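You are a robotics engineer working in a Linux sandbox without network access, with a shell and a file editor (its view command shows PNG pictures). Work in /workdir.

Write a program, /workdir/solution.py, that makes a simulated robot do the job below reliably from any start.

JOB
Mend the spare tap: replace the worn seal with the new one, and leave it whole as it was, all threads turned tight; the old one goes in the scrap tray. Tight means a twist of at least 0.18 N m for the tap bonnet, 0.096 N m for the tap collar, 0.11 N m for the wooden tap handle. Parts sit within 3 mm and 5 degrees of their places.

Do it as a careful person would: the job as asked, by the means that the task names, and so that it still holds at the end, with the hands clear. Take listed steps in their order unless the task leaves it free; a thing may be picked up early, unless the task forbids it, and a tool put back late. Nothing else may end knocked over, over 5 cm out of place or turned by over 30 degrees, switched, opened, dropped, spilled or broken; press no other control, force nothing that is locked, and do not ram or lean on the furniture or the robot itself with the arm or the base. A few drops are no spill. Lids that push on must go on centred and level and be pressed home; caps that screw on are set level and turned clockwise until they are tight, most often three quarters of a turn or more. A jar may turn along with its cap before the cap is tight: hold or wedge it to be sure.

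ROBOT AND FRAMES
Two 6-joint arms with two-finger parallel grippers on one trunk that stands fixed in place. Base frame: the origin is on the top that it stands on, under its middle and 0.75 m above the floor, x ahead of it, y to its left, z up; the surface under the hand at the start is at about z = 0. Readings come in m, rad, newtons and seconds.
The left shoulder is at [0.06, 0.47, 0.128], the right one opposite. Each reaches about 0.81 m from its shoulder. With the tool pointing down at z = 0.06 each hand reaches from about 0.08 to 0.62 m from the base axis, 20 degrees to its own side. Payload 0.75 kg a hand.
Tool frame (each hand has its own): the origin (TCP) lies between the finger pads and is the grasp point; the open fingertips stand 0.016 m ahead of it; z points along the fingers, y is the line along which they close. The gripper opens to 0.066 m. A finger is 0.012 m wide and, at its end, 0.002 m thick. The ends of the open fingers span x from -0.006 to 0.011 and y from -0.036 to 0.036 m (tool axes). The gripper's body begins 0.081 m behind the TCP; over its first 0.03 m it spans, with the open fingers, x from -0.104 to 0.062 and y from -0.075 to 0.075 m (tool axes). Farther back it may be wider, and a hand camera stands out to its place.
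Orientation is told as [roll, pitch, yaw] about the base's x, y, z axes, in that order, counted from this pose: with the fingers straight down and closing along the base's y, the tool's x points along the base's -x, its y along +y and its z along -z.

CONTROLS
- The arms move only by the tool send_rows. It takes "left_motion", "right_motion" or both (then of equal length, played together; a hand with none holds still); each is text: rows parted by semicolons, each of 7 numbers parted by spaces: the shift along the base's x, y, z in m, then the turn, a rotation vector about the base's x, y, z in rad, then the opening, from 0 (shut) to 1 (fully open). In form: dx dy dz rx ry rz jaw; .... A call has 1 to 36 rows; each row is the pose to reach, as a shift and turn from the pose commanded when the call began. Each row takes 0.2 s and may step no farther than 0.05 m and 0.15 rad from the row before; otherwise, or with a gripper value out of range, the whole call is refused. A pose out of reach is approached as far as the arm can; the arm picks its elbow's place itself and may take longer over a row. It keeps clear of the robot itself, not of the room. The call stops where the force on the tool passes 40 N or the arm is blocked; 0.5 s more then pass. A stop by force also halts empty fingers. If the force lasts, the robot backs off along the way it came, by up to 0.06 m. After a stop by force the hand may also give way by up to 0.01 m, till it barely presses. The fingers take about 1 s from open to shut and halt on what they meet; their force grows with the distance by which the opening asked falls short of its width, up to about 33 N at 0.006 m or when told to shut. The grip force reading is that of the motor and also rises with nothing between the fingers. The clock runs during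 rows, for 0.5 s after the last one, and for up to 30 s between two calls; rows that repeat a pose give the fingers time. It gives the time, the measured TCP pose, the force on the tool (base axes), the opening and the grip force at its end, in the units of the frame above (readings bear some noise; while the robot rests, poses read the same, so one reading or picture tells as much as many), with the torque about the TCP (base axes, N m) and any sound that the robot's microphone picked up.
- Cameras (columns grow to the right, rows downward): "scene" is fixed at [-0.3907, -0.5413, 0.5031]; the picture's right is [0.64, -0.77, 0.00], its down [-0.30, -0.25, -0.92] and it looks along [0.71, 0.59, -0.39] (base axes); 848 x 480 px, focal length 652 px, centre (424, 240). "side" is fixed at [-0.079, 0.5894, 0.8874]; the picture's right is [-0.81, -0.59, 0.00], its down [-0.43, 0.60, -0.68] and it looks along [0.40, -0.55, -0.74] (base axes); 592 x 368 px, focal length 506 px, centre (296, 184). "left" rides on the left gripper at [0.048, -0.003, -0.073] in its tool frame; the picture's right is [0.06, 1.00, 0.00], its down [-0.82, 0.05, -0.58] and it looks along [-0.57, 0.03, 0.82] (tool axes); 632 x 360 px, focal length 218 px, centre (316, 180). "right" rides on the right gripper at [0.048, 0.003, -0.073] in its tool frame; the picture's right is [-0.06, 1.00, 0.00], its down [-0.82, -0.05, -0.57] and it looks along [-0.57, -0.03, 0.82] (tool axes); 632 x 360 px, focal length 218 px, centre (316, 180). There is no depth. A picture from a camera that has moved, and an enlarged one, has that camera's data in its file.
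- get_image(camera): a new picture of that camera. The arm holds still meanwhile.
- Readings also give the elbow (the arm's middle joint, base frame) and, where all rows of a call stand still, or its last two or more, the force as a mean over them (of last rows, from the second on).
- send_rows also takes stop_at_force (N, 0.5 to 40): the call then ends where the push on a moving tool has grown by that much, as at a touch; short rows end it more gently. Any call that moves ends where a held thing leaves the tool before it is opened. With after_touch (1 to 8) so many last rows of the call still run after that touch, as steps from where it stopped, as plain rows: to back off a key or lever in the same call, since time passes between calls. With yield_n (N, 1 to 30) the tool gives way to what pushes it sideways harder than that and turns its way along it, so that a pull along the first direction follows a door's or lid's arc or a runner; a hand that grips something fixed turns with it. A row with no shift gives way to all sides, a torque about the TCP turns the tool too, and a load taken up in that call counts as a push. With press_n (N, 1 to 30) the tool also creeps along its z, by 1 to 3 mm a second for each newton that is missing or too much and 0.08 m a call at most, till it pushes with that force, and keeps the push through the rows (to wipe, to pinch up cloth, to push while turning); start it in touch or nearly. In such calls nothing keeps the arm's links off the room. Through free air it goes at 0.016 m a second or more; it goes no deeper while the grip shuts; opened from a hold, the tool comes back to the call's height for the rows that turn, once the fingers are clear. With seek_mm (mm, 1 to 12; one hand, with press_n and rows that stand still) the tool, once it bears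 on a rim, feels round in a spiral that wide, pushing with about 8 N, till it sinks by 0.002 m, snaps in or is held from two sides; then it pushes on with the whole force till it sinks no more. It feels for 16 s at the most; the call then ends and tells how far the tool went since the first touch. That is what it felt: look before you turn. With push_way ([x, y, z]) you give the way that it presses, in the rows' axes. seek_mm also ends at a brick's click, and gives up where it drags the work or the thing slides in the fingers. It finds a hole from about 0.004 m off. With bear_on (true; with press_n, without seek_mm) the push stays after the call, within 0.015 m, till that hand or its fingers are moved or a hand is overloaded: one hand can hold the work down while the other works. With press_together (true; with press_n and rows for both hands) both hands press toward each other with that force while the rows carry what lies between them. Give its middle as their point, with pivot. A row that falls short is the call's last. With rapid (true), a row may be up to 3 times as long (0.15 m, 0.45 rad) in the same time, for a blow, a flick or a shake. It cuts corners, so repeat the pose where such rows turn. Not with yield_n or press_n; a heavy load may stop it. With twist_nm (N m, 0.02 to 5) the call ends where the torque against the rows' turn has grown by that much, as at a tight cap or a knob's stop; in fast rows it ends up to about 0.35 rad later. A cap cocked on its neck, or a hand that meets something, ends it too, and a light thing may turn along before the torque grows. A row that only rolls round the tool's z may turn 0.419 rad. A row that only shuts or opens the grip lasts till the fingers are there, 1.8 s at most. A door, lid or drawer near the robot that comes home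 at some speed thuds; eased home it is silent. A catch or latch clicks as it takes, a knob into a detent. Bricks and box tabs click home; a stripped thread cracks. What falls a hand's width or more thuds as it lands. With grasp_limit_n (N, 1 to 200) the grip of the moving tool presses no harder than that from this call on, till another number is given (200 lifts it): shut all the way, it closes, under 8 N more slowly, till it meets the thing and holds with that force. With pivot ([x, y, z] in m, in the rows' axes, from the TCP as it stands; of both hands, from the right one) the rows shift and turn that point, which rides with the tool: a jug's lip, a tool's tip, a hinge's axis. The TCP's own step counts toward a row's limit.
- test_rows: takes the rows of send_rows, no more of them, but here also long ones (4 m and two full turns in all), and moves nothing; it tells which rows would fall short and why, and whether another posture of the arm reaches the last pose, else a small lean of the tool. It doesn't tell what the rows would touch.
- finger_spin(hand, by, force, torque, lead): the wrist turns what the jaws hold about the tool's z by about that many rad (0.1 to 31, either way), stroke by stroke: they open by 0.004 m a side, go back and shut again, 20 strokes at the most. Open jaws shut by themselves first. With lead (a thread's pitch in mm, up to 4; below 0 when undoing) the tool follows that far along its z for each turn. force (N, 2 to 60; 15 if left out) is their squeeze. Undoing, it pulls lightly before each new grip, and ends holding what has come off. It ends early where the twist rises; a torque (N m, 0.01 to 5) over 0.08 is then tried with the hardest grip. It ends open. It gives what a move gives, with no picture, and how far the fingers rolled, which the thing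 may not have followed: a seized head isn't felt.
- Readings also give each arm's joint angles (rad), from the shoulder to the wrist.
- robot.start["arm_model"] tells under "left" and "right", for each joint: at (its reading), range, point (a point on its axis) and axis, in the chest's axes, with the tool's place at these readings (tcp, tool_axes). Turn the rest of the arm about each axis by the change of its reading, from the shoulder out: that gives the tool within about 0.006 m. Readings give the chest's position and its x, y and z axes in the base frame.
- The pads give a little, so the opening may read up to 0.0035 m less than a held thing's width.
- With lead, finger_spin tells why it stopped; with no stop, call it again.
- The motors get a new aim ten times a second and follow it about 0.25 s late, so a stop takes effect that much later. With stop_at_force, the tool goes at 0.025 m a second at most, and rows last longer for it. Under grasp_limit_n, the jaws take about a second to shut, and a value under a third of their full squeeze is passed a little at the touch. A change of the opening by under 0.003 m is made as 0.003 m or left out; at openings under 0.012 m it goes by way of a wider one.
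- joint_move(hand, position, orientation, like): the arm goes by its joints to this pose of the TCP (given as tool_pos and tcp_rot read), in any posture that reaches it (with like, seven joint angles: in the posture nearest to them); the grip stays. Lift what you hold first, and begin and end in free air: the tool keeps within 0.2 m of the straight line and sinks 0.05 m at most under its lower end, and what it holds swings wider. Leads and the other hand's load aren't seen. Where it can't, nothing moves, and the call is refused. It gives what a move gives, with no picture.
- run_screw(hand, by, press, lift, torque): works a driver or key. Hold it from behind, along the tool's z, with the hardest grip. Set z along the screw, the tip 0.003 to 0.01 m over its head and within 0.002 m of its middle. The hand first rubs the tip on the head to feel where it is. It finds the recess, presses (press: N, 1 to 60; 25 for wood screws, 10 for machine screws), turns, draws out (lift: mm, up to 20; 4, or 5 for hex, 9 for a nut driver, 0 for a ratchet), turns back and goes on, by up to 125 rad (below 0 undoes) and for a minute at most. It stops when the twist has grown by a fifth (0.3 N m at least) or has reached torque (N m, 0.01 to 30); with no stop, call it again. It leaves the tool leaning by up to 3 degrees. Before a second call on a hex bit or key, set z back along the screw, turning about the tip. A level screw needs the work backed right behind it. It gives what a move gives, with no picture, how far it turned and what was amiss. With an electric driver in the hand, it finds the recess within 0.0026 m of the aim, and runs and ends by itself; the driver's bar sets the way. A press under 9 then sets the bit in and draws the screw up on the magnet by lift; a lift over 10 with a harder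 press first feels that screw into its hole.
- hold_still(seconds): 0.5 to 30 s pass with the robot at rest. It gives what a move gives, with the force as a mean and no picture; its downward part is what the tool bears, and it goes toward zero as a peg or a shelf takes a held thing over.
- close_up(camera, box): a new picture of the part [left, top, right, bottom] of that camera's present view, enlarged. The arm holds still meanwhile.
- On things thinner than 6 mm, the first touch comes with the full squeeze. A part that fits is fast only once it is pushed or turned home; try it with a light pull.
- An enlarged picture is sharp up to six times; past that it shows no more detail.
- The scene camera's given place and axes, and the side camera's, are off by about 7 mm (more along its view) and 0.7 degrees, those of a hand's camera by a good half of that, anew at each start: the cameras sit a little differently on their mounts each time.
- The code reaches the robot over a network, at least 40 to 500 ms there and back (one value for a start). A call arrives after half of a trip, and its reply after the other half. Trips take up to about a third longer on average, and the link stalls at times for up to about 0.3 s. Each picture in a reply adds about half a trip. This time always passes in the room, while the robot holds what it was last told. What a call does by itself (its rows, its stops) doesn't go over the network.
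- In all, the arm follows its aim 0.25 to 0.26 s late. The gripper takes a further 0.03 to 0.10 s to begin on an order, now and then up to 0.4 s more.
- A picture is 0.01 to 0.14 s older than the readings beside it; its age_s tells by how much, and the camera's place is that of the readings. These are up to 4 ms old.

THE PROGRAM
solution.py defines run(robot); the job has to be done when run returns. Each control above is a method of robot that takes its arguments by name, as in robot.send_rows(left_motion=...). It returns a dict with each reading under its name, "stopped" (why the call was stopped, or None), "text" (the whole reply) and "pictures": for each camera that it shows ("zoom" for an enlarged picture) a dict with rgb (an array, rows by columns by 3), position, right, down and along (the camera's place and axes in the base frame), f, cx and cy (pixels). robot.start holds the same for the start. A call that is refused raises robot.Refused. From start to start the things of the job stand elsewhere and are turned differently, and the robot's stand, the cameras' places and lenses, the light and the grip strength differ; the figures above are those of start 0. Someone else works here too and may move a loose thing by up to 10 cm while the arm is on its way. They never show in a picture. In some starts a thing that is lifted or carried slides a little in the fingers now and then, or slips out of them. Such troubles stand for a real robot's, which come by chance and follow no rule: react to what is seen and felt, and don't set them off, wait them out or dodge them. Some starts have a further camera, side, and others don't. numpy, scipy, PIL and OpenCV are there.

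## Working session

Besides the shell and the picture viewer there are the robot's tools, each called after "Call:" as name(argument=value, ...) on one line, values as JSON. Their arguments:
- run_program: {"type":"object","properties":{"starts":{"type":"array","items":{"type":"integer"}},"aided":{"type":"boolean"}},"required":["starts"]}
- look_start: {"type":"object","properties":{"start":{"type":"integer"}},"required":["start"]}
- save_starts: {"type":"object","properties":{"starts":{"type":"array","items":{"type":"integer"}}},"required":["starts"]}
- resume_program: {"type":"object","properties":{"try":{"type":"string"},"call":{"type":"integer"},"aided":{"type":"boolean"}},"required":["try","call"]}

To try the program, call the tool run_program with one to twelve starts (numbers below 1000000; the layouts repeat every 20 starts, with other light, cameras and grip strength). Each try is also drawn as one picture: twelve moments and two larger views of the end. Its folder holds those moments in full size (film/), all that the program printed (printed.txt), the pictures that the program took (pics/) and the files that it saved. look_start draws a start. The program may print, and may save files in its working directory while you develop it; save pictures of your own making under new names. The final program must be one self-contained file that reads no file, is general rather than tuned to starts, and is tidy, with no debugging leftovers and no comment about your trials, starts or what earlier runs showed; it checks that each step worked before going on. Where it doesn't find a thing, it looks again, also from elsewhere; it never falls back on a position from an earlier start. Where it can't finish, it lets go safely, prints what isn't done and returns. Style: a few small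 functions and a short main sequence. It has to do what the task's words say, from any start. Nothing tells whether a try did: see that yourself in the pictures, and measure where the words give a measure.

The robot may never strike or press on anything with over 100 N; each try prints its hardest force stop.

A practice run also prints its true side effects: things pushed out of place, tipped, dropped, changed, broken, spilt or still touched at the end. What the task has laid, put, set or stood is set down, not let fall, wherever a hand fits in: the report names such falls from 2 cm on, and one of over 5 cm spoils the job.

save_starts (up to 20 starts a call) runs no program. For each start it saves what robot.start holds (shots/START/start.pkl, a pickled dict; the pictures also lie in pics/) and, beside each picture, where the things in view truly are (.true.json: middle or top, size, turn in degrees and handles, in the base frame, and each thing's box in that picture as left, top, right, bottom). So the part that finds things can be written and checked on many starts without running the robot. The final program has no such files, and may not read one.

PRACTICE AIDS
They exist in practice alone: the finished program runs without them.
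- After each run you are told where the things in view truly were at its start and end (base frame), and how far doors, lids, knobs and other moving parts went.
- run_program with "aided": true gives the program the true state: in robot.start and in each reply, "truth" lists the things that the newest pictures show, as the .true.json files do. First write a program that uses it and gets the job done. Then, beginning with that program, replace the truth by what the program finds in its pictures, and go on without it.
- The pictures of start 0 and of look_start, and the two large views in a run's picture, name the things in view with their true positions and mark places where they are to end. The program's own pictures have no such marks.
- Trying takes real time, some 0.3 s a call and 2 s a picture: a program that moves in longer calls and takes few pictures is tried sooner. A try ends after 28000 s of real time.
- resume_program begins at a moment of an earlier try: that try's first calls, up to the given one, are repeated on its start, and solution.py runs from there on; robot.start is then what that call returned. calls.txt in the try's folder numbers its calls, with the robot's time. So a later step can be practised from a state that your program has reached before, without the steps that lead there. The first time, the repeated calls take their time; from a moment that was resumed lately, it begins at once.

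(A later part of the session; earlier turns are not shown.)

```bash
cd /workdir; cat dev/core.py dev/vision.py
```

```text
import itertools

import cv2
import numpy as np
from scipy.optimize import least_squares
from scipy.spatial.transform import Rotation

UP = np.array([0., 0., 1.])
DOWN = np.diag([-1., 1., -1.])
SPAN = 0.066
TIP = 0.016
JOINTS = [0, 1, 3, 4, 5, 6]
LEAN = 0.014
GAIN, EXTRA = 0.8, 0.8
LAG = np.array([1.5, 11.5, 6.0]) / 1000


class Trouble(Exception):
    """A step did not work."""


def rot(vector):
    return Rotation.from_rotvec(vector).as_matrix()


def vec(matrix):
    return Rotation.from_matrix(matrix).as_rotvec()


def norm(v):
    return np.linalg.norm(v, axis=-1)


def unit(v):
    return v / (norm(v)[..., None] + 1e-12)


def at(place, z):
    return np.array([place[0], place[1], z])


def heading(angle):
    return np.stack([np.cos(angle), np.sin(angle), 0 * angle], -1)


def upright(yaw):
    return rot(yaw * UP) @ DOWN


def camera_axes(picture):
    return Rotation.from_matrix(np.array([picture[k] for k in ("right", "down", "along")]).T).as_matrix()


class View:
    def __init__(self, picture, place=None, axes=None):
        self.rgb, self.f = picture["rgb"], picture["f"]
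        self.centre = np.array([picture["cx"], picture["cy"]]) - 0.5
        self.place = np.array(picture["position"]) if place is None else place
        self.axes = camera_axes(picture) if axes is None else axes

    def pixel(self, points):
        seen = (points - self.place) @ self.axes
        return seen[..., :2] / np.maximum(seen[..., 2:], 1e-3) * self.f + self.centre

    def ray(self, pixel):
        flat = (np.asarray(pixel) - self.centre) / self.f
        return np.concatenate([flat, np.ones_like(flat[..., :1])], -1) @ self.axes.T

    def on_level(self, pixel, z):
        ray = self.ray(pixel)
        return self.place + ray * (z - self.place[2]) / np.minimum(ray[..., 2:], -1e-3)

    def scale(self, point):
        return self.f / ((point - self.place) @ self.axes[:, 2])

    def box(self, point, radius):
        size = np.array(self.rgb.shape[1::-1])
        half = size * np.clip(radius * self.scale(point) / size[1], 1 / 12, 0.45)
        middle = np.clip(self.pixel(point), half, size - half)
        return [int(round(v)) for v in (*(middle - half), *(middle + half))]


class Arm:
    def __init__(self, robot, side):
        self.robot, self.side, self.reply = robot, side, robot.start
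        self.model = robot.start["arm_model"][side]
        self.chest = np.array(robot.start["chest position"])
        self.shoulder = self.chest + self.model["point"][1]
        self.errors = np.zeros(13)
        self.lead = np.zeros(3)
        self.stopped = ''
        self.sign = 1 if side == 'right' else -1
        self.jaw = 1.0
        self.aim = -UP
        self.picture = robot.start["pictures"][side]
        place, axes = self.reading()
        self.mount = axes.T @ (self.picture["position"] - place), axes.T @ camera_axes(self.picture)

    def get(self, name):
        return np.array(self.reply[f"{self.side}_{name}"])

    def reading(self):
        return self.get("tool_pos"), Rotation.from_euler("xyz", self.get("tcp_rot")).as_matrix() @ DOWN

    def jacobian(self):
        turn, shift, columns = np.eye(3), np.zeros(3), []
        change = self.get("joint angles") - self.model["at"]
        for k in JOINTS:
            axis, point = np.array(self.model["axis"][k]), self.chest + self.model["point"][k]
            columns.append([*np.cross(turn @ axis, self.get("tool_pos") - turn @ point - shift), *turn @ axis])
            step = rot(axis * change[k])
            turn, shift = turn @ step, shift + turn @ (point - step @ point)
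        return np.array(columns).T

    def corrected(self, place, axes, jacobian):
        sag = np.cross(UP, axes[:, 2]) @ jacobian[3:] * [0, 0, 0, 1, 1, 0]
        twist = jacobian @ (self.errors[:6] + self.errors[12] * sag)
        return place + twist[:3], rot(twist[3:]) @ axes

    def pose(self):
        return self.corrected(*self.reading(), self.jacobian())

    def camera(self, place, axes):
        return place + axes @ (self.mount[0] + self.errors[6:9]), axes @ self.mount[1] @ rot(self.errors[9:12])

    def view(self, picture, jacobian):
        axes = camera_axes(picture) @ self.mount[1].T
        tool = self.corrected(picture["position"] - axes @ self.mount[0], axes, jacobian)
        view = View(picture, *self.camera(*tool))
        view.tool = tool
        return view

    def look(self, point=None, radius=0.03):
        if point is None:
            picture = self.picture = self.robot.get_image(camera=self.side)["pictures"][self.side]
        else:
            box = View(self.picture, *self.camera(*self.pose())).box(point, radius)
            picture = self.robot.close_up(camera=self.side, box=box)["pictures"]["zoom"]
        return self.view(picture, self.jacobian())

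    def send(self, rows, **options):
        """Play rows of shift and turn, and keep track of the commanded pose."""
        place, angles = self.get("tool_pos"), self.get("joint angles")
        text = "; ".join(" ".join(f"{v:.5f}" for v in (*row, self.jaw)) for row in rows)
        self.reply = self.robot.send_rows(**{self.side + "_motion": text}, **options)
        self.stopped = self.reply["stopped"] or ""
        self.aim = self.reading()[1][:, 2] if "measured one" in self.stopped else rot(rows[-1][3:]) @ self.aim
        moved = (self.get("joint angles") - angles)[JOINTS[:3]]
        lead = self.lead + self.joint_steps(place + rows[-1][:3] - self.get("tool_pos"))
        sliding = np.clip(np.minimum(abs(moved), np.sign(moved) * (lead - self.lead + moved)) / 0.015, 0, 1)
        lead += sliding * (np.sign(moved) * LAG - lead)
        self.lead = np.zeros(3) if self.stopped else np.clip(lead, -LAG - 0.01, LAG + 0.01)

    def grip(self, gap, **options):
        self.jaw = gap / SPAN
        self.send([np.zeros(6)], **options)

    def wrist(self):
        return self.get("joint angles")[6]

    def roll(self, to, rise=0.0, pace=0.41, about=0.0, **options):
        """Roll the wrist to an angle, round a line that lies `about` off the TCP along the tool's x."""
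        angle, offset = to - self.wrist(), about * self.pose()[1][:, 0]
        shares = np.linspace(0, 1, int(abs(angle) / pace) + 2)[1:]
        self.send([np.r_[s * rise * UP + offset - rot(s * angle * self.aim) @ offset, s * angle * self.aim]
                   for s in shares], **options)

    def joint_steps(self, shift):
        return np.linalg.lstsq(self.jacobian()[:3, :3], shift, rcond=0.02)[0]

    def shift(self, shift, turn=(0, 0, 0), pace=0.03, **options):
        twist = np.r_[shift, turn]
        count = int(max(norm(twist[:3]) / pace, norm(twist[3:]) / 0.14)) + 1
        self.send([twist * (k + 1) / count for k in range(count)], **options)

    def off(self, place, axes):
        now, turned = self.pose()
        return np.r_[place - now, vec(axes @ turned.T)]

    def go(self, place, axes, **options):
        self.shift(*np.split(self.off(place, axes), 2), **options)

    def nudge(self, twist, **options):
        """A small step. The shoulder sticks most, so it rests where a slight lean of the hand does as well."""
        jacobian, weights = self.jacobian(), np.array([1, 1, 1, 0.01, 0.01, 0.01])
        steps = np.linalg.lstsq(jacobian * weights[:, None] * [1, 0, 1, 1, 1, 1], twist * weights, rcond=1e-4)[0]
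        if norm((jacobian @ steps - twist)[3:5]) > LEAN:
            steps = np.linalg.lstsq(jacobian, twist, rcond=0.01)[0]
        way, share = np.sign(steps[:3]), np.minimum(abs(steps[:3]) / 0.003, 1)
        extra = way * np.maximum(LAG - way * self.lead, 0) * share - self.lead * (share < 0.01)
        steps = GAIN * steps + EXTRA * np.r_[extra, 0, 0, 0]
        self.shift(*np.split(jacobian @ steps, 2), pace=0.01, **options)

    def relax(self):
        """Bring the command to where the arm is, so that it pushes on nothing."""
        self.shift(*np.split(-self.jacobian()[:, :3] @ self.lead, 2))

    def settle(self, place, axes, within=0.0007, tries=8):
        for _ in range(tries):
            twist = self.off(place, axes)
            if norm(twist[:3] * [1, 1, 0.6]) < within and norm(twist[3:5]) < 1.3 * LEAN:
                return True
            self.nudge(twist)
        return False

    def bearing(self, place):
        return np.arctan2(place[1] - self.shoulder[1], place[0] - self.shoulder[0])


def features(view):
    mask = np.full(view.rgb.shape[:2], 255, np.uint8)
    cv2.fillPoly(mask, np.array([[[0, 165], [275, 110], [200, 360], [0, 360]],
                                 [[632, 155], [365, 108], [440, 360], [632, 360]]]), 0)
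    sift = cv2.SIFT_create(1200, contrastThreshold=0.01, enable_precise_upscale=True)
    points, marks = sift.detectAndCompute(cv2.cvtColor(view.rgb, cv2.COLOR_RGB2GRAY), mask)
    flat = (np.array([p.pt for p in points]) - view.centre) / view.f
    return np.c_[flat, np.ones(len(flat))], np.sqrt(marks / marks.sum(1, keepdims=True))


def pair_up(views):
    found, pairs = [features(view) for view in views], []
    for i, j in itertools.combinations(range(len(views)), 2):
        near = cv2.BFMatcher().knnMatch(found[i][1], found[j][1], k=2)
        good = np.array([(a.queryIdx, a.trainIdx) for a, b in near if a.distance < 0.7 * b.distance])
        if len(good) >= 20:
            a, b = found[i][0][good[:, 0]], found[j][0][good[:, 1]]
            _, kept = cv2.findEssentialMat(a[:, :2], b[:, :2], np.eye(3), cv2.USAC_MAGSAC, 0.999, 1 / views[i].f)
            if kept is not None and kept.sum() >= 15:
                pairs.append((i, j, a[kept.ravel() > 0], b[kept.ravel() > 0]))
    return pairs


def ray_gaps(first, second, a, b):
    a, b, base = a @ first.axes.T, b @ second.axes.T, second.place - first.place
    slopes = np.c_[(np.cross(b, base) @ first.axes)[:, :2], (np.cross(base, a) @ second.axes)[:, :2]]
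    return first.f * (np.cross(a, b) @ base) / norm(slopes)


SURVEY = [(0.75, 0.36, 0.32, 0.0, 0.0, 0.0), (0.40, 0.30, 0.33, 0.45, -0.25, 0.3), (0.55, 0.18, 0.31, 0.1, -0.45, -0.6),
          (1.10, 0.18, 0.34, 0.3, 0.0, -0.2), (1.40, 0.30, 0.31, -0.3, -0.3, 0.2), (1.35, 0.46, 0.32, 0.3, -0.4, -0.7),
          (1.15, 0.43, 0.30, 0.0, 0.1, 0.0), (1.05, 0.52, 0.33, 0.5, -0.1, 0.3), (1.05, 0.34, 0.31, -0.2, -0.45, 1.1),
          (0.80, 0.24, 0.30, -0.15, 0.2, 0.7), (0.50, 0.22, 0.36, 0.2, -0.3, 1.2), (0.55, 0.38, 0.32, 0.15, -0.1, 1.6),
          (0.80, 0.32, 0.31, 0.4, 0.25, 0.6), (0.95, 0.27, 0.31, 0.0, 0.0, 0.2)]
SPREAD = np.array([1e-4, .02, .02, .03, .03, .05, .005, .005, .005, .005, .005, .005, .005])


def calibrate(arm):
    shots = []
    for bearing, reach, z, roll, pitch, yaw in SURVEY:
        arm.go(at(arm.shoulder + reach * heading(arm.sign * bearing), z),
               rot([arm.sign * roll, pitch, 0]) @ upright(arm.sign * yaw))
        arm.look()
        shots.append((arm.picture, arm.jacobian()))
    pairs = pair_up([arm.view(*shot) for shot in shots])

    def misfit(scaled):
        arm.errors = scaled * SPREAD
        views = [arm.view(*shot) for shot in shots]
        gaps = np.concatenate([ray_gaps(views[i], views[j], a, b) for i, j, a, b in pairs]) / 0.4
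        return np.r_[np.sign(gaps) * np.sqrt(np.log1p(gaps ** 2)), scaled]

    result = least_squares(misfit, np.zeros(13))
    arm.errors = result.x * SPREAD
    log('calib', len(pairs), len(result.fun), np.median(abs(result.fun)), arm.errors.round(5).tolist(), '\n sd', np.sqrt(np.diag(np.linalg.inv(result.jac.T @ result.jac))) * SPREAD * 1000)
    return [arm.view(*shot) for shot in shots]


def outline(shape, eye):
    """Points (m) and tangents of the edges that a turned shape shows to an eye (mm), in the shape's own frame."""
    profile, rims = np.array(shape[0], float), shape[1]
    toward, far = np.arctan2(eye[1], eye[0]), max(norm(eye[:2]), 1e-6)
    (r, z), (dr, dz) = profile[:-1].T, np.diff(profile, axis=0).T
    grazing = np.arccos(np.clip((r + dr / (dz + 1e-9) * (eye[2] - z)) / far, -1, 1))
    grazing = np.r_[np.pi * (eye[2] < z[0]), grazing, np.pi * (eye[2] > profile[-1, 1])]
    points, tangents = [], []
    for k, side in itertools.product(range(len(r)), (-1, 1)):
        if 0 < grazing[k + 1] < np.pi:
            out = heading(toward + side * grazing[k + 1])
            share = np.arange(0.5, dz[k], norm(eye) / far)[:, None] / dz[k]
            points.append(r[k] * out + z[k] * UP + share * (dr[k] * out + dz[k] * UP))
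            tangents.append(unit(dr[k] * out + dz[k] * UP) + 0 * share)
    arcs = [(*corner, *sorted(grazing[k:k + 2])) for k, corner in enumerate(profile)]
    for radius, height, first, last in arcs + [(*rim, 0, np.pi) for rim in rims]:
        angles = np.arange(first + 0.5 / radius, last, 1 / radius)
        angles = toward + np.r_[angles, -angles]
        points.append(radius * heading(angles) + height * UP)
        tangents.append(heading(angles + np.pi / 2))
    points, tangents = np.concatenate(points), np.concatenate(tangents)
    probes = points[:, None] + unit(eye - points)[:, None] * np.geomspace(0.7, 100, 24)[:, None]
    hidden = (norm(probes[..., :2]) < np.interp(probes[..., 2], profile[:, 1], profile[:, 0], 0, 0) - 0.1).any(1)
    return points[~hidden] / 1000, tangents[~hidden]


def edge_field(view, blur):
    """Direction of the colour edges as a doubled angle, weighted by how clear they are."""
    smooth = cv2.GaussianBlur(np.sqrt(view.rgb.astype(np.float32) + 10), (0, 0), blur)
    gx, gy = (cv2.Sobel(smooth, -1, k, 1 - k) * blur / 8 for k in (1, 0))
    field = np.dstack([(gx * gx - gy * gy).sum(2), (2 * gx * gy).sum(2)])
    size = np.sqrt(norm(field))[..., None] + 1e-6
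    return (field / size / (size + 0.15)).astype(np.float32)


def sample(image, pixels):
    flat = pixels.reshape(-1, pixels.shape[-2], 2).astype(np.float32)
    return cv2.remap(image, flat, None, cv2.INTER_LINEAR)


def edge_match(view, field, shape, places, axes):
    middle = places.mean(0)
    points, tangents = (v @ axes.T for v in outline(shape, (view.place - middle) @ axes * 1000))
    u, v = unit(view.pixel(middle + points + 1e-4 * tangents) - view.pixel(middle + points)).T
    found = sample(field, view.pixel(places[:, None] + points))
    return (found * np.c_[v * v - u * u, -2 * u * v]).sum(2).mean(1)


def fit(views, shape, guess, span, axes=np.eye(3), step=0.001):
    """The place within span (x, y, z) of a guess where a shape's outline lies best on the pictures' edges, and how well."""
    span = np.array(span, float)
    while True:
        grid = np.meshgrid(*(np.arange(-n, n + 1) * step for n in np.ceil(span / step)))
        places = guess + np.stack(grid, -1).reshape(-1, 3)
        scores = np.mean([edge_match(view, edge_field(view, max(0.8, 0.6 * step * view.scale(guess))), shape, places, axes)
                          for view in views], 0)
        guess = places[scores.argmax()]
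        if step < 0.00015:
            return guess, scores.max()
        span, step = (span > 0) * step * 1.5, step / 3
```

```bash
cd /workdir; cat dev/dbg.py dev/exp.py dev/off.py; cat dev/lg.sh dev/emb.sh mont.py; nproc; free -g
```

```text
import pickle, time
np.set_printoptions(precision=4, suppress=True, linewidth=200)
def log(*a):
    with open('log.txt','a') as f: print(*a,file=f)
_n=[0]
def keep(name,v,**kw):
    _n[0]+=1
    d={k:x for k,x in vars(v).items() if k in('rgb','f','centre','place','axes','tool','gap')}; d.update(kw)
    pickle.dump(d,open('v%03d_%s.pkl'%(_n[0],name),'wb')); cv2.imwrite('v%03d_%s.jpg'%(_n[0],name),v.rgb[...,::-1]); return v
def truth(r):
    return {t['name']:t for t in r.get('truth',[])}
def spy(robot,name,p,rad=0.06,cam='scene',_c={}):
    if cam not in _c: _c[cam]=View(robot.start['pictures'][cam] if cam in robot.start['pictures'] else robot.get_image(camera=cam)['pictures'][cam])
    r=robot.close_up(camera=cam,box=_c[cam].box(np.array(p),rad)); keep('spy_'+name,View(r['pictures']['zoom']))
    log('   truth',name,[(t['name'].split()[-1] if 'seal' not in t['name'] else t['name'],t['centre'],t['yaw'],t['tilt']) for t in r.get('truth',[]) if t['name'] not in('tap scrap','spare tap leaflet','scrap tray','seal board')])
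    return truth(r)
def state(arm,tag):
    p,R=arm.pose()
    log(tag,'t',arm.reply['clock'],'p',(p*1000).round(1),'tilt',np.degrees(R[:2,2]).round(1),'gap',arm.get('finger_gap'),'gf',arm.get('grasp_force'),'F',arm.get('force'),'T',arm.get('torque'),'q6',arm.get('joint angles')[6],arm.reply['stopped'] or '')
def extra(r):
    return ' | '.join(l for l in r['text'].split('\n') if not l.startswith(('left','right','chest','clock')))
class Proxy:
    def __init__(s,robot,n=0): s._r,s.n,s.start,s.Refused=robot,n,robot.start,robot.Refused; s.T=truth(robot.start)
    def __getattr__(s,k):
        def f(**kw):
            r=getattr(s._r,k)(**kw); s.n+=1; s.T.update(truth(r))
            with open('calls.pkl','ab') as f: pickle.dump((s.n,k,kw,{a:b for a,b in r.items() if a!='pictures'}),f)
            return r
        return f
def checkpoint(name,arm,**kw):
    d={k:v for k,v in vars(arm).items() if k not in('robot','picture','reply')}
    d['picture']=dict(arm.picture,rgb=np.zeros((360,632,0),np.uint8)); d['reply']={k:v for k,v in arm.reply.items() if k not in('pictures','arm_model')}
    cams={c:dict(p,rgb=np.zeros((*p['rgb'].shape[:2],0),np.uint8)) for c,p in arm.robot.start['pictures'].items()}
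    pickle.dump((d,kw,arm.robot.n,cams),open('cp_%s.pkl'%name,'wb')); log('CHECKPOINT',name,'call',arm.robot.n)
def restore(robot):
    import base64
    d,kw,n,cams=pickle.loads(base64.b64decode(STATE))
    robot=Proxy(robot,n); robot.start=dict(robot.start,pictures=cams)
    arm=Arm.__new__(Arm); vars(arm).update(d); arm.robot=robot
    return robot,arm,kw

def tl(robot,*names):
    return ' '.join('%s %s %s %s'%(n.split()[-1] if 'seal' not in n else n,(np.array(t['centre'])*1000).astype(int).tolist(),t['yaw'],t['tilt']) for n,t in robot.T.items() if any(n.endswith(k) for k in names))
HANDLE=([(9.5,0),(9.5,11.5),(11.6,40),(15,78.7),(14,86.4),(7.8,93)],[(7.8,93),(9.5,0),(9.5,11.5)])
def descend(arm,p,R,step=.006):
    for _ in range(40):
        e=arm.off(p,R)
        if e[2]>-.0008: return e
        e[2]=max(e[2],-step)/.8; arm.nudge(.8*e)
def now_axes(arm):
    R=arm.pose()[1]; return upright(np.arctan2(-R[0,1],R[1,1]))
def undo(arm,robot,p,width,pitch,n=10,tap=None,first=0,need=.004):
    for k in range(n):
        arm.grip(width+.009)
        arm.roll(2.5);state(arm,'back')
        arm.settle(p,now_axes(arm),.0008,tries=4)
        arm.grip(0);state(arm,'  grip')
        arm.roll(-2.5,rise=pitch*.8);state(arm,'  turned');p=p+pitch*.8*UP
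        if k<first: continue
        z0=arm.pose()[0][2]
        arm.shift([0,0,.009],pace=.002,stop_at_force=8);state(arm,'  pull')
        spy(robot,'undo',at(tap,.135),.04)
        if arm.pose()[0][2]>z0+.003 and not arm.reply['stopped']: return p
def park(arm,robot,spot,hold):
    arm.roll(0);p=arm.pose()[0]
    keep('inhand',arm.look(p-.01*UP,.025))
    R=upright(arm.bearing(spot))
    arm.go(at(spot,max(p[2],.16)),R);arm.go(at(spot,hold+.02),R);arm.settle(at(spot,hold+.01),R,.001,3)
    arm.shift([0,0,-.02],pace=.002,stop_at_force=6);state(arm,'placed')
    arm.grip(min(float(arm.get('finger_gap'))+.022,.066));state(arm,'open');keep('placed',arm.look(at(spot,.01),.025))
    arm.shift([0,0,.04]);keep('above',arm.look(at(spot,.01),.025));arm.go(at(spot,.2),R);spy(robot,'parked',at(spot,.03),.06)
import glob,sys,json
for f in ('core','vision','dbg'): exec(open('/workdir/dev/%s.py'%f).read())
sys.path.insert(0,'/workdir')
from mont import mont
log=print
def lv(f):
    v=View.__new__(View); vars(v).update(pickle.load(open(f,'rb'))); v.name=f; return v
def lvs(p): return [lv(f) for f in sorted(glob.glob(p+'.pkl'))]
def draw(v,shape,p,axes=np.eye(3),im=None,col=(255,0,255),k=1):
    if im is None: im=cv2.resize(np.ascontiguousarray(v.rgb[...,::-1]),None,fx=k,fy=k,interpolation=cv2.INTER_CUBIC)
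    pts,_=outline(shape,(v.place-p)@axes*1000)
    for u in v.pixel(p+pts@axes.T): cv2.circle(im,tuple(int(round(x*16)) for x in np.clip((u+.5)*k-.5,-1e4,1e4)),16,col,-1,cv2.LINE_AA,4)
    return im
def true0(s):
    T={}
    for f in glob.glob('/workdir/shots/%d/pics/*.true.json'%(s%20)):
        for t in json.load(open(f))['things']: T[t['name']]=t
    return T

def calls(d):
    out=[]
    with open(d+'/calls.pkl','rb') as f:
        while True:
            try: out.append(pickle.load(f))
            except EOFError: return out
#!/bin/bash
cat "$@" | sed -E "s/\('stand', (\[[^]]*\]), ([-0-9.]*), 0\)/stand\1\2/; s/np.float64//g; s/array//g; s/stopped in row ([0-9]*) \(right hand\): /STOP\1 /; s/['()]//g; s/, /,/g" | tr -s ' ' | cut -c1-${W:-230}
#!/bin/bash
echo "STATE='$(base64 -w0 $1)'"
import sys,cv2,numpy as np
def mont(files,out,cols=2,w=848,h=None):
    ims=[]
    for f in files:
        im=cv2.imread(f) if isinstance(f,str) else f
        hh=h or int(w*480/848)
        im=cv2.resize(im,(w,hh),interpolation=cv2.INTER_AREA if im.shape[1]>w else cv2.INTER_CUBIC)
        if isinstance(f,str):
            t='/'.join(f.split('/')[-3:]); cv2.putText(im,t,(4,14),0,0.45,(0,0,0),3);cv2.putText(im,t,(4,14),0,0.45,(0,255,255),1)
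        ims.append(im)
    while len(ims)%cols: ims.append(np.zeros_like(ims[0]))
    cv2.imwrite(out,np.vstack([np.hstack(ims[i:i+cols]) for i in range(0,len(ims),cols)]))
if __name__=='__main__':
    mont(sys.argv[4:],sys.argv[1],int(sys.argv[2]),int(sys.argv[3]))
2
               total        used        free      shared  buff/cache   available
Mem:               3           0           3           0           0           3
Swap:              0           0           0
```

```bash
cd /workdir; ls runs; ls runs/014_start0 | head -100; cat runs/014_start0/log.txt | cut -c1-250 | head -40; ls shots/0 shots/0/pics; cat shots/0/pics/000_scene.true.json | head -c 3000
```

```text
002_start0
003_start0
003_start9
004_start1
005_start0
005_start14
005_start4
005_start9
006_start0
006_start14
007_start0
007_start14
008_start1
009_start0
009_start9
010_start0
011_start0
012_start0
013_start0
014_start0
014_start1
014_start11
014_start12
014_start14
014_start18
014_start19
014_start2
014_start3
014_start4
014_start5
014_start7
015_start14
015_start7
calls.pkl
calls.txt
film
film.png
log.txt
pics
printed.txt
solution.py
v001_L.jpg
v001_L.pkl
v002_L.jpg
v002_L.pkl
v003_L.jpg
v003_L.pkl
v004_L.jpg
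v004_L.pkl
v005_L.jpg
v005_L.pkl
v006_L.jpg
v006_L.pkl
v007_L.jpg
v007_L.pkl
v008_L.jpg
v008_L.pkl
v009_L.jpg
v009_L.pkl
v010_L.jpg
v010_L.pkl
v011_L.jpg
v011_L.pkl
v012_L.jpg
v012_L.pkl
v013_L.jpg
v013_L.pkl
v014_L.jpg
v014_L.pkl
v015_R.jpg
v015_R.pkl
v016_R.jpg
v016_R.pkl
v017_R.jpg
v017_R.pkl
v018_R.jpg
v018_R.pkl
v019_R.jpg
v019_R.pkl
v020_R.jpg
v020_R.pkl
v021_R.jpg
v021_R.pkl
v022_R.jpg
v022_R.pkl
v023_R.jpg
v023_R.pkl
v024_R.jpg
v024_R.pkl
v025_R.jpg
v025_R.pkl
v026_R.jpg
v026_R.pkl
v027_R.jpg
v027_R.pkl
v028_R.jpg
v028_R.pkl
v029_home.jpg
v029_home.pkl
v030_park.jpg
v030_park.pkl
v031_seal.jpg
v031_seal.pkl
v032_seal.jpg
v032_seal.pkl
v033_seal.jpg
v033_seal.pkl
v034_tap.jpg
v034_tap.pkl
v035_tap.jpg
v035_tap.pkl
v036_tap.jpg
v036_tap.pkl
v037_tap.jpg
v037_tap.pkl
v038_tap.jpg
v038_tap.pkl
v039_tap.jpg
v039_tap.pkl
v040_tap.jpg
v040_tap.pkl
v041_tap.jpg
v041_tap.pkl
calib 43 1399 0.49865148779557555 [0.0, 0.00423, -0.00103, -0.00883, -0.01022, -0.00314, 0.00265, -0.00072, -0.00361, -0.00242, -0.00408, -0.00359, 0.00145] 
 sd [0.1    1.1507 1.1057 0.2154 0.6763 4.9739 0.2321 0.3113 0.4886 0.4584 2.8708 4.0503 0.9014]
calib 68 3111 0.4477449115291415 [0.0, -0.00124, 0.00722, 0.01547, -0.00907, -0.0509, -0.00461, -0.00065, 0.00095, -0.00067, -0.00215, -0.00226, -0.00046] 
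 sd [0.1    0.8857 0.6227 0.12   0.4662 4.951  0.1559 0.2451 0.3583 0.3649 2.8534 4.0399 0.7226]
stand [217, -89, 76] -87.0 0 new seal [195, -315, 27] -108.0 0 leaflet [490, -146, 133] -100.0 0 tray [232, 118, 13] -73.0 0
handle [ 0.2152 -0.0856  0.1451] 0.7768647837226537
settle True 5 [ 0.5 -0.2  0.4] [ 0.7 -0.2  0. ]
settle True 2 [ 0.1  0.4 -0.3] [ 0.6 -0.2 -0.1]
settle False 8 [1.  2.1 2.5] [ 0.8 -0.3  0.1]
settle False 8 [-0.1 -0.2 -0.4] [ 0.2 -0.  -0.1]
  roll [-1.  -0.6  0.1] [ 0.1 -0.5]
settle True 7 [-0.2 -0.3 -0.8] [0.3 0.  0.3]
settle True 2 [-0.4 -0.3  0.7] [ 0.7 -0.1  0.1]
  roll [-0.3  0.3 -1. ] [-0.1 -0.4]
settle True 2 [-0.4 -0.2  0.1] [ 0.2 -0.  -0.4]
  roll [ 0.   0.1 -1.7] [0.3 0.2]
settle True 2 [ 0.2  0.6 -0.4] [0.  0.1 0.2]
stand [217, -89, 76] -87.0 0 new seal [195, -315, 27] -108.0 0 leaflet [490, -146, 133] -100.0 0 tray [232, 118, 13] -73.0 0
shots/0:
pics
start.pkl

shots/0/pics:
000_left.json
000_left.png
000_left.true.json
000_right.json
000_right.png
000_right.true.json
000_scene.json
000_scene.png
000_scene.true.json
000_side.json
000_side.png
000_side.true.json
{"time_s": 0.0, "things": [{"name": "spare tap stand", "centre": [0.217, -0.089, 0.076], "size": [0.16, 0.15, 0.152], "yaw": -87.0, "tilt": 0, "foot_top_z": [0.0, 0.152], "box": [374, 265, 530, 398]}, {"name": "new seal", "centre": [0.195, -0.315, 0.027], "size": [0.023, 0.022, 0.006], "yaw": -108.0, "tilt": 0, "foot_top_z": [0.024, 0.03], "box": [590, 401, 612, 418]}, {"name": "tap bonnet", "centre": [0.217, -0.089, 0.117], "size": [0.034, 0.032, 0.022], "yaw": -87.0, "tilt": 0, "foot_top_z": [0.106, 0.128], "box": [441, 265, 467, 289]}, {"name": "tap collar", "centre": [0.217, -0.089, 0.14], "size": [0.024, 0.023, 0.012], "yaw": -87.0, "tilt": 0, "foot_top_z": [0.134, 0.146], "box":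 [445, 254, 463, 268]}, {"name": "wooden tap handle", "centre": [0.217, -0.089, 0.193], "size": [0.03, 0.03, 0.093], "yaw": -87.0, "tilt": 0, "foot_top_z": [0.146, 0.239], "box": [442, 185, 466, 259]}, {"name": "tap scrap", "top": [0.232, 0.118, 0.004], "size": [0.124, 0.094], "yaw": -73.0}, {"name": "spare tap leaflet", "centre": [0.49, -0.146, 0.133], "size": [0.42, 0.193, 0.265], "yaw": -100.0, "tilt": 0, "foot_top_z": [0.0, 0.265], "box": [461, 103, 760, 370]}, {"name": "seal board", "centre": [0.195, -0.315, 0.017], "size": [0.1, 0.08, 0.033], "yaw": -108.0, "tilt": 0, "foot_top_z": [0.0, 0.033], "box": [543, 390, 654, 468]}]}
```

View /workdir/start0/pics/000_side.png

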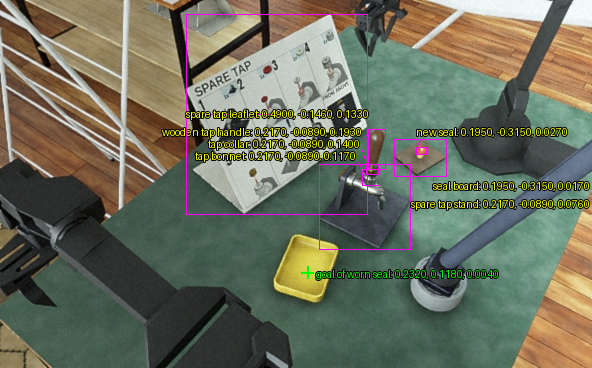

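```bash
cd /workdir; python3 mont.py /tmp/m.jpg 4 480 runs/014_start0/v0{15,16,17,18,19,20,21,22,23,24,25,26,27,28}_R.jpg runs/014_start0/v029_home.jpg runs/014_start0/v030_park.jpg; python3 mont.py /tmp/m2.jpg 4 480 runs/014_start0/v0{31,32,33}_seal.jpg runs/014_start0/v0{34,35,36,37,38,39,40,41}_tap.jpg runs/014_start0/v007_L.jpg; tail -60 runs/014_start0/solution.py
```

```text
    return ' '.join('%s %s %s %s'%(n.split()[-1] if 'seal' not in n else n,(np.array(t['centre'])*1000).astype(int).tolist(),t['yaw'],t['tilt']) for n,t in robot.T.items() if any(n.endswith(k) for k in names))
HANDLE=([(9.5,0),(9.5,11.5),(11.6,40),(15,78.7),(14,86.4),(7.8,93)],[(7.8,93),(9.5,0),(9.5,11.5)])
def descend(arm,p,R,step=.006):
    for _ in range(40):
        e=arm.off(p,R)
        if e[2]>-.0008: return e
        e[2]=max(e[2],-step)/.8; arm.nudge(.8*e)
def now_axes(arm):
    R=arm.pose()[1]; return upright(np.arctan2(-R[0,1],R[1,1]))
def undo(arm,robot,p,width,pitch,n=10,tap=None,first=0,need=.004):
    for k in range(n):
        arm.grip(width+.009)
        arm.roll(2.5);state(arm,'back')
        arm.settle(p,now_axes(arm),.0008,tries=4)
        arm.grip(0);state(arm,'  grip')
        arm.roll(-2.5,rise=pitch*.8);state(arm,'  turned');p=p+pitch*.8*UP
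        if k<first: continue
        z0=arm.pose()[0][2]
        arm.shift([0,0,.009],pace=.002,stop_at_force=8);state(arm,'  pull')
        spy(robot,'undo',at(tap,.135),.04)
        if arm.pose()[0][2]>z0+.003 and not arm.reply['stopped']: return p
def park(arm,robot,spot,hold):
    arm.roll(0);p=arm.pose()[0]
    keep('inhand',arm.look(p-.01*UP,.025))
    R=upright(arm.bearing(spot))
    arm.go(at(spot,max(p[2],.16)),R);arm.go(at(spot,hold+.02),R);arm.settle(at(spot,hold+.01),R,.001,3)
    arm.shift([0,0,-.02],pace=.002,stop_at_force=6);state(arm,'placed')
    arm.grip(min(float(arm.get('finger_gap'))+.022,.066));state(arm,'open');keep('placed',arm.look(at(spot,.01),.025))
    arm.shift([0,0,.04]);keep('above',arm.look(at(spot,.01),.025));arm.go(at(spot,.2),R);spy(robot,'parked',at(spot,.03),.06)
def run(robot):
    robot=Proxy(robot)
    left=Arm(robot,'left'); arm=Arm(robot,'right')
    T=dict(robot.T)
    def home(a): a.go(at(a.pose()[0],.33),upright(0)); a.go(at(a.shoulder+[.22,0,0],.33),upright(0))
    home(arm);left.go(at(left.pose()[0],.33),upright(0))
    for v in calibrate(left): keep('L',v)
    home(left)
    for v in calibrate(arm): keep('R',v)
    log(tl(robot,'stand','seal','tray','leaflet'))
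    home(arm);keep('home',arm.look())
    arm.go(np.array([.36,-.5,.26]),upright(0));keep('park',arm.look())
    seal=np.array(T['new seal']['centre']);R=upright(arm.bearing(seal))
    arm.go(at(seal,.2),R);keep('seal',arm.look());arm.go(at(seal,.09),R);keep('seal',arm.look(seal,.04))
    arm.go(at(seal,.062),R);keep('seal',arm.look(seal,.03));arm.go(at(seal,.25),R)
    tap=np.array(T['spare tap stand']['centre'])
    R=upright(arm.bearing(tap));out=heading(arm.bearing(tap))
    arm.go(at(tap-.09*out,.26),R);keep('tap',arm.look());arm.go(at(tap-.06*out,.235),R)
    v=keep('tap',arm.look(at(tap,.18),.075))
    p,sc=fit([v],HANDLE,at(tap,.146),[.02,.02,0]);p,sc=fit([v],HANDLE,p,[.006,.006,.006]);log('handle',p,sc)
    arm.go(p+[0,0,.05]-.04*out,R);keep('tap',arm.look(p,.04))
    arm.go(p+[0,0,.04]-PADX*R[:,0],R)
    keep('tap',arm.look(p,.04));keep('tap',arm.look())
    rng=np.random.default_rng(1)
    for k in range(8):
        q=p+[0,0,.04]+rng.uniform(-1,1,3)*[.003,.003,.004];n=robot.n
        R=now_axes(arm);ok=arm.settle(q,R);log('settle',ok,robot.n-n,(arm.off(q,R)[0]*1000).round(1),np.degrees(arm.off(q,R)[1]).round(1))
        if k in(3,5,6):
            arm.relax();a=arm.pose();arm.roll(2.5 if k!=5 else -2.5);log('  roll',((arm.pose()[0]-a[0])*1000).round(1),np.degrees(arm.pose()[1][:2,2]).round(1));keep('tap',arm.look(p,.04))
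    log(tl(robot,'stand','seal','tray','leaflet'))
PADX=.0025
```

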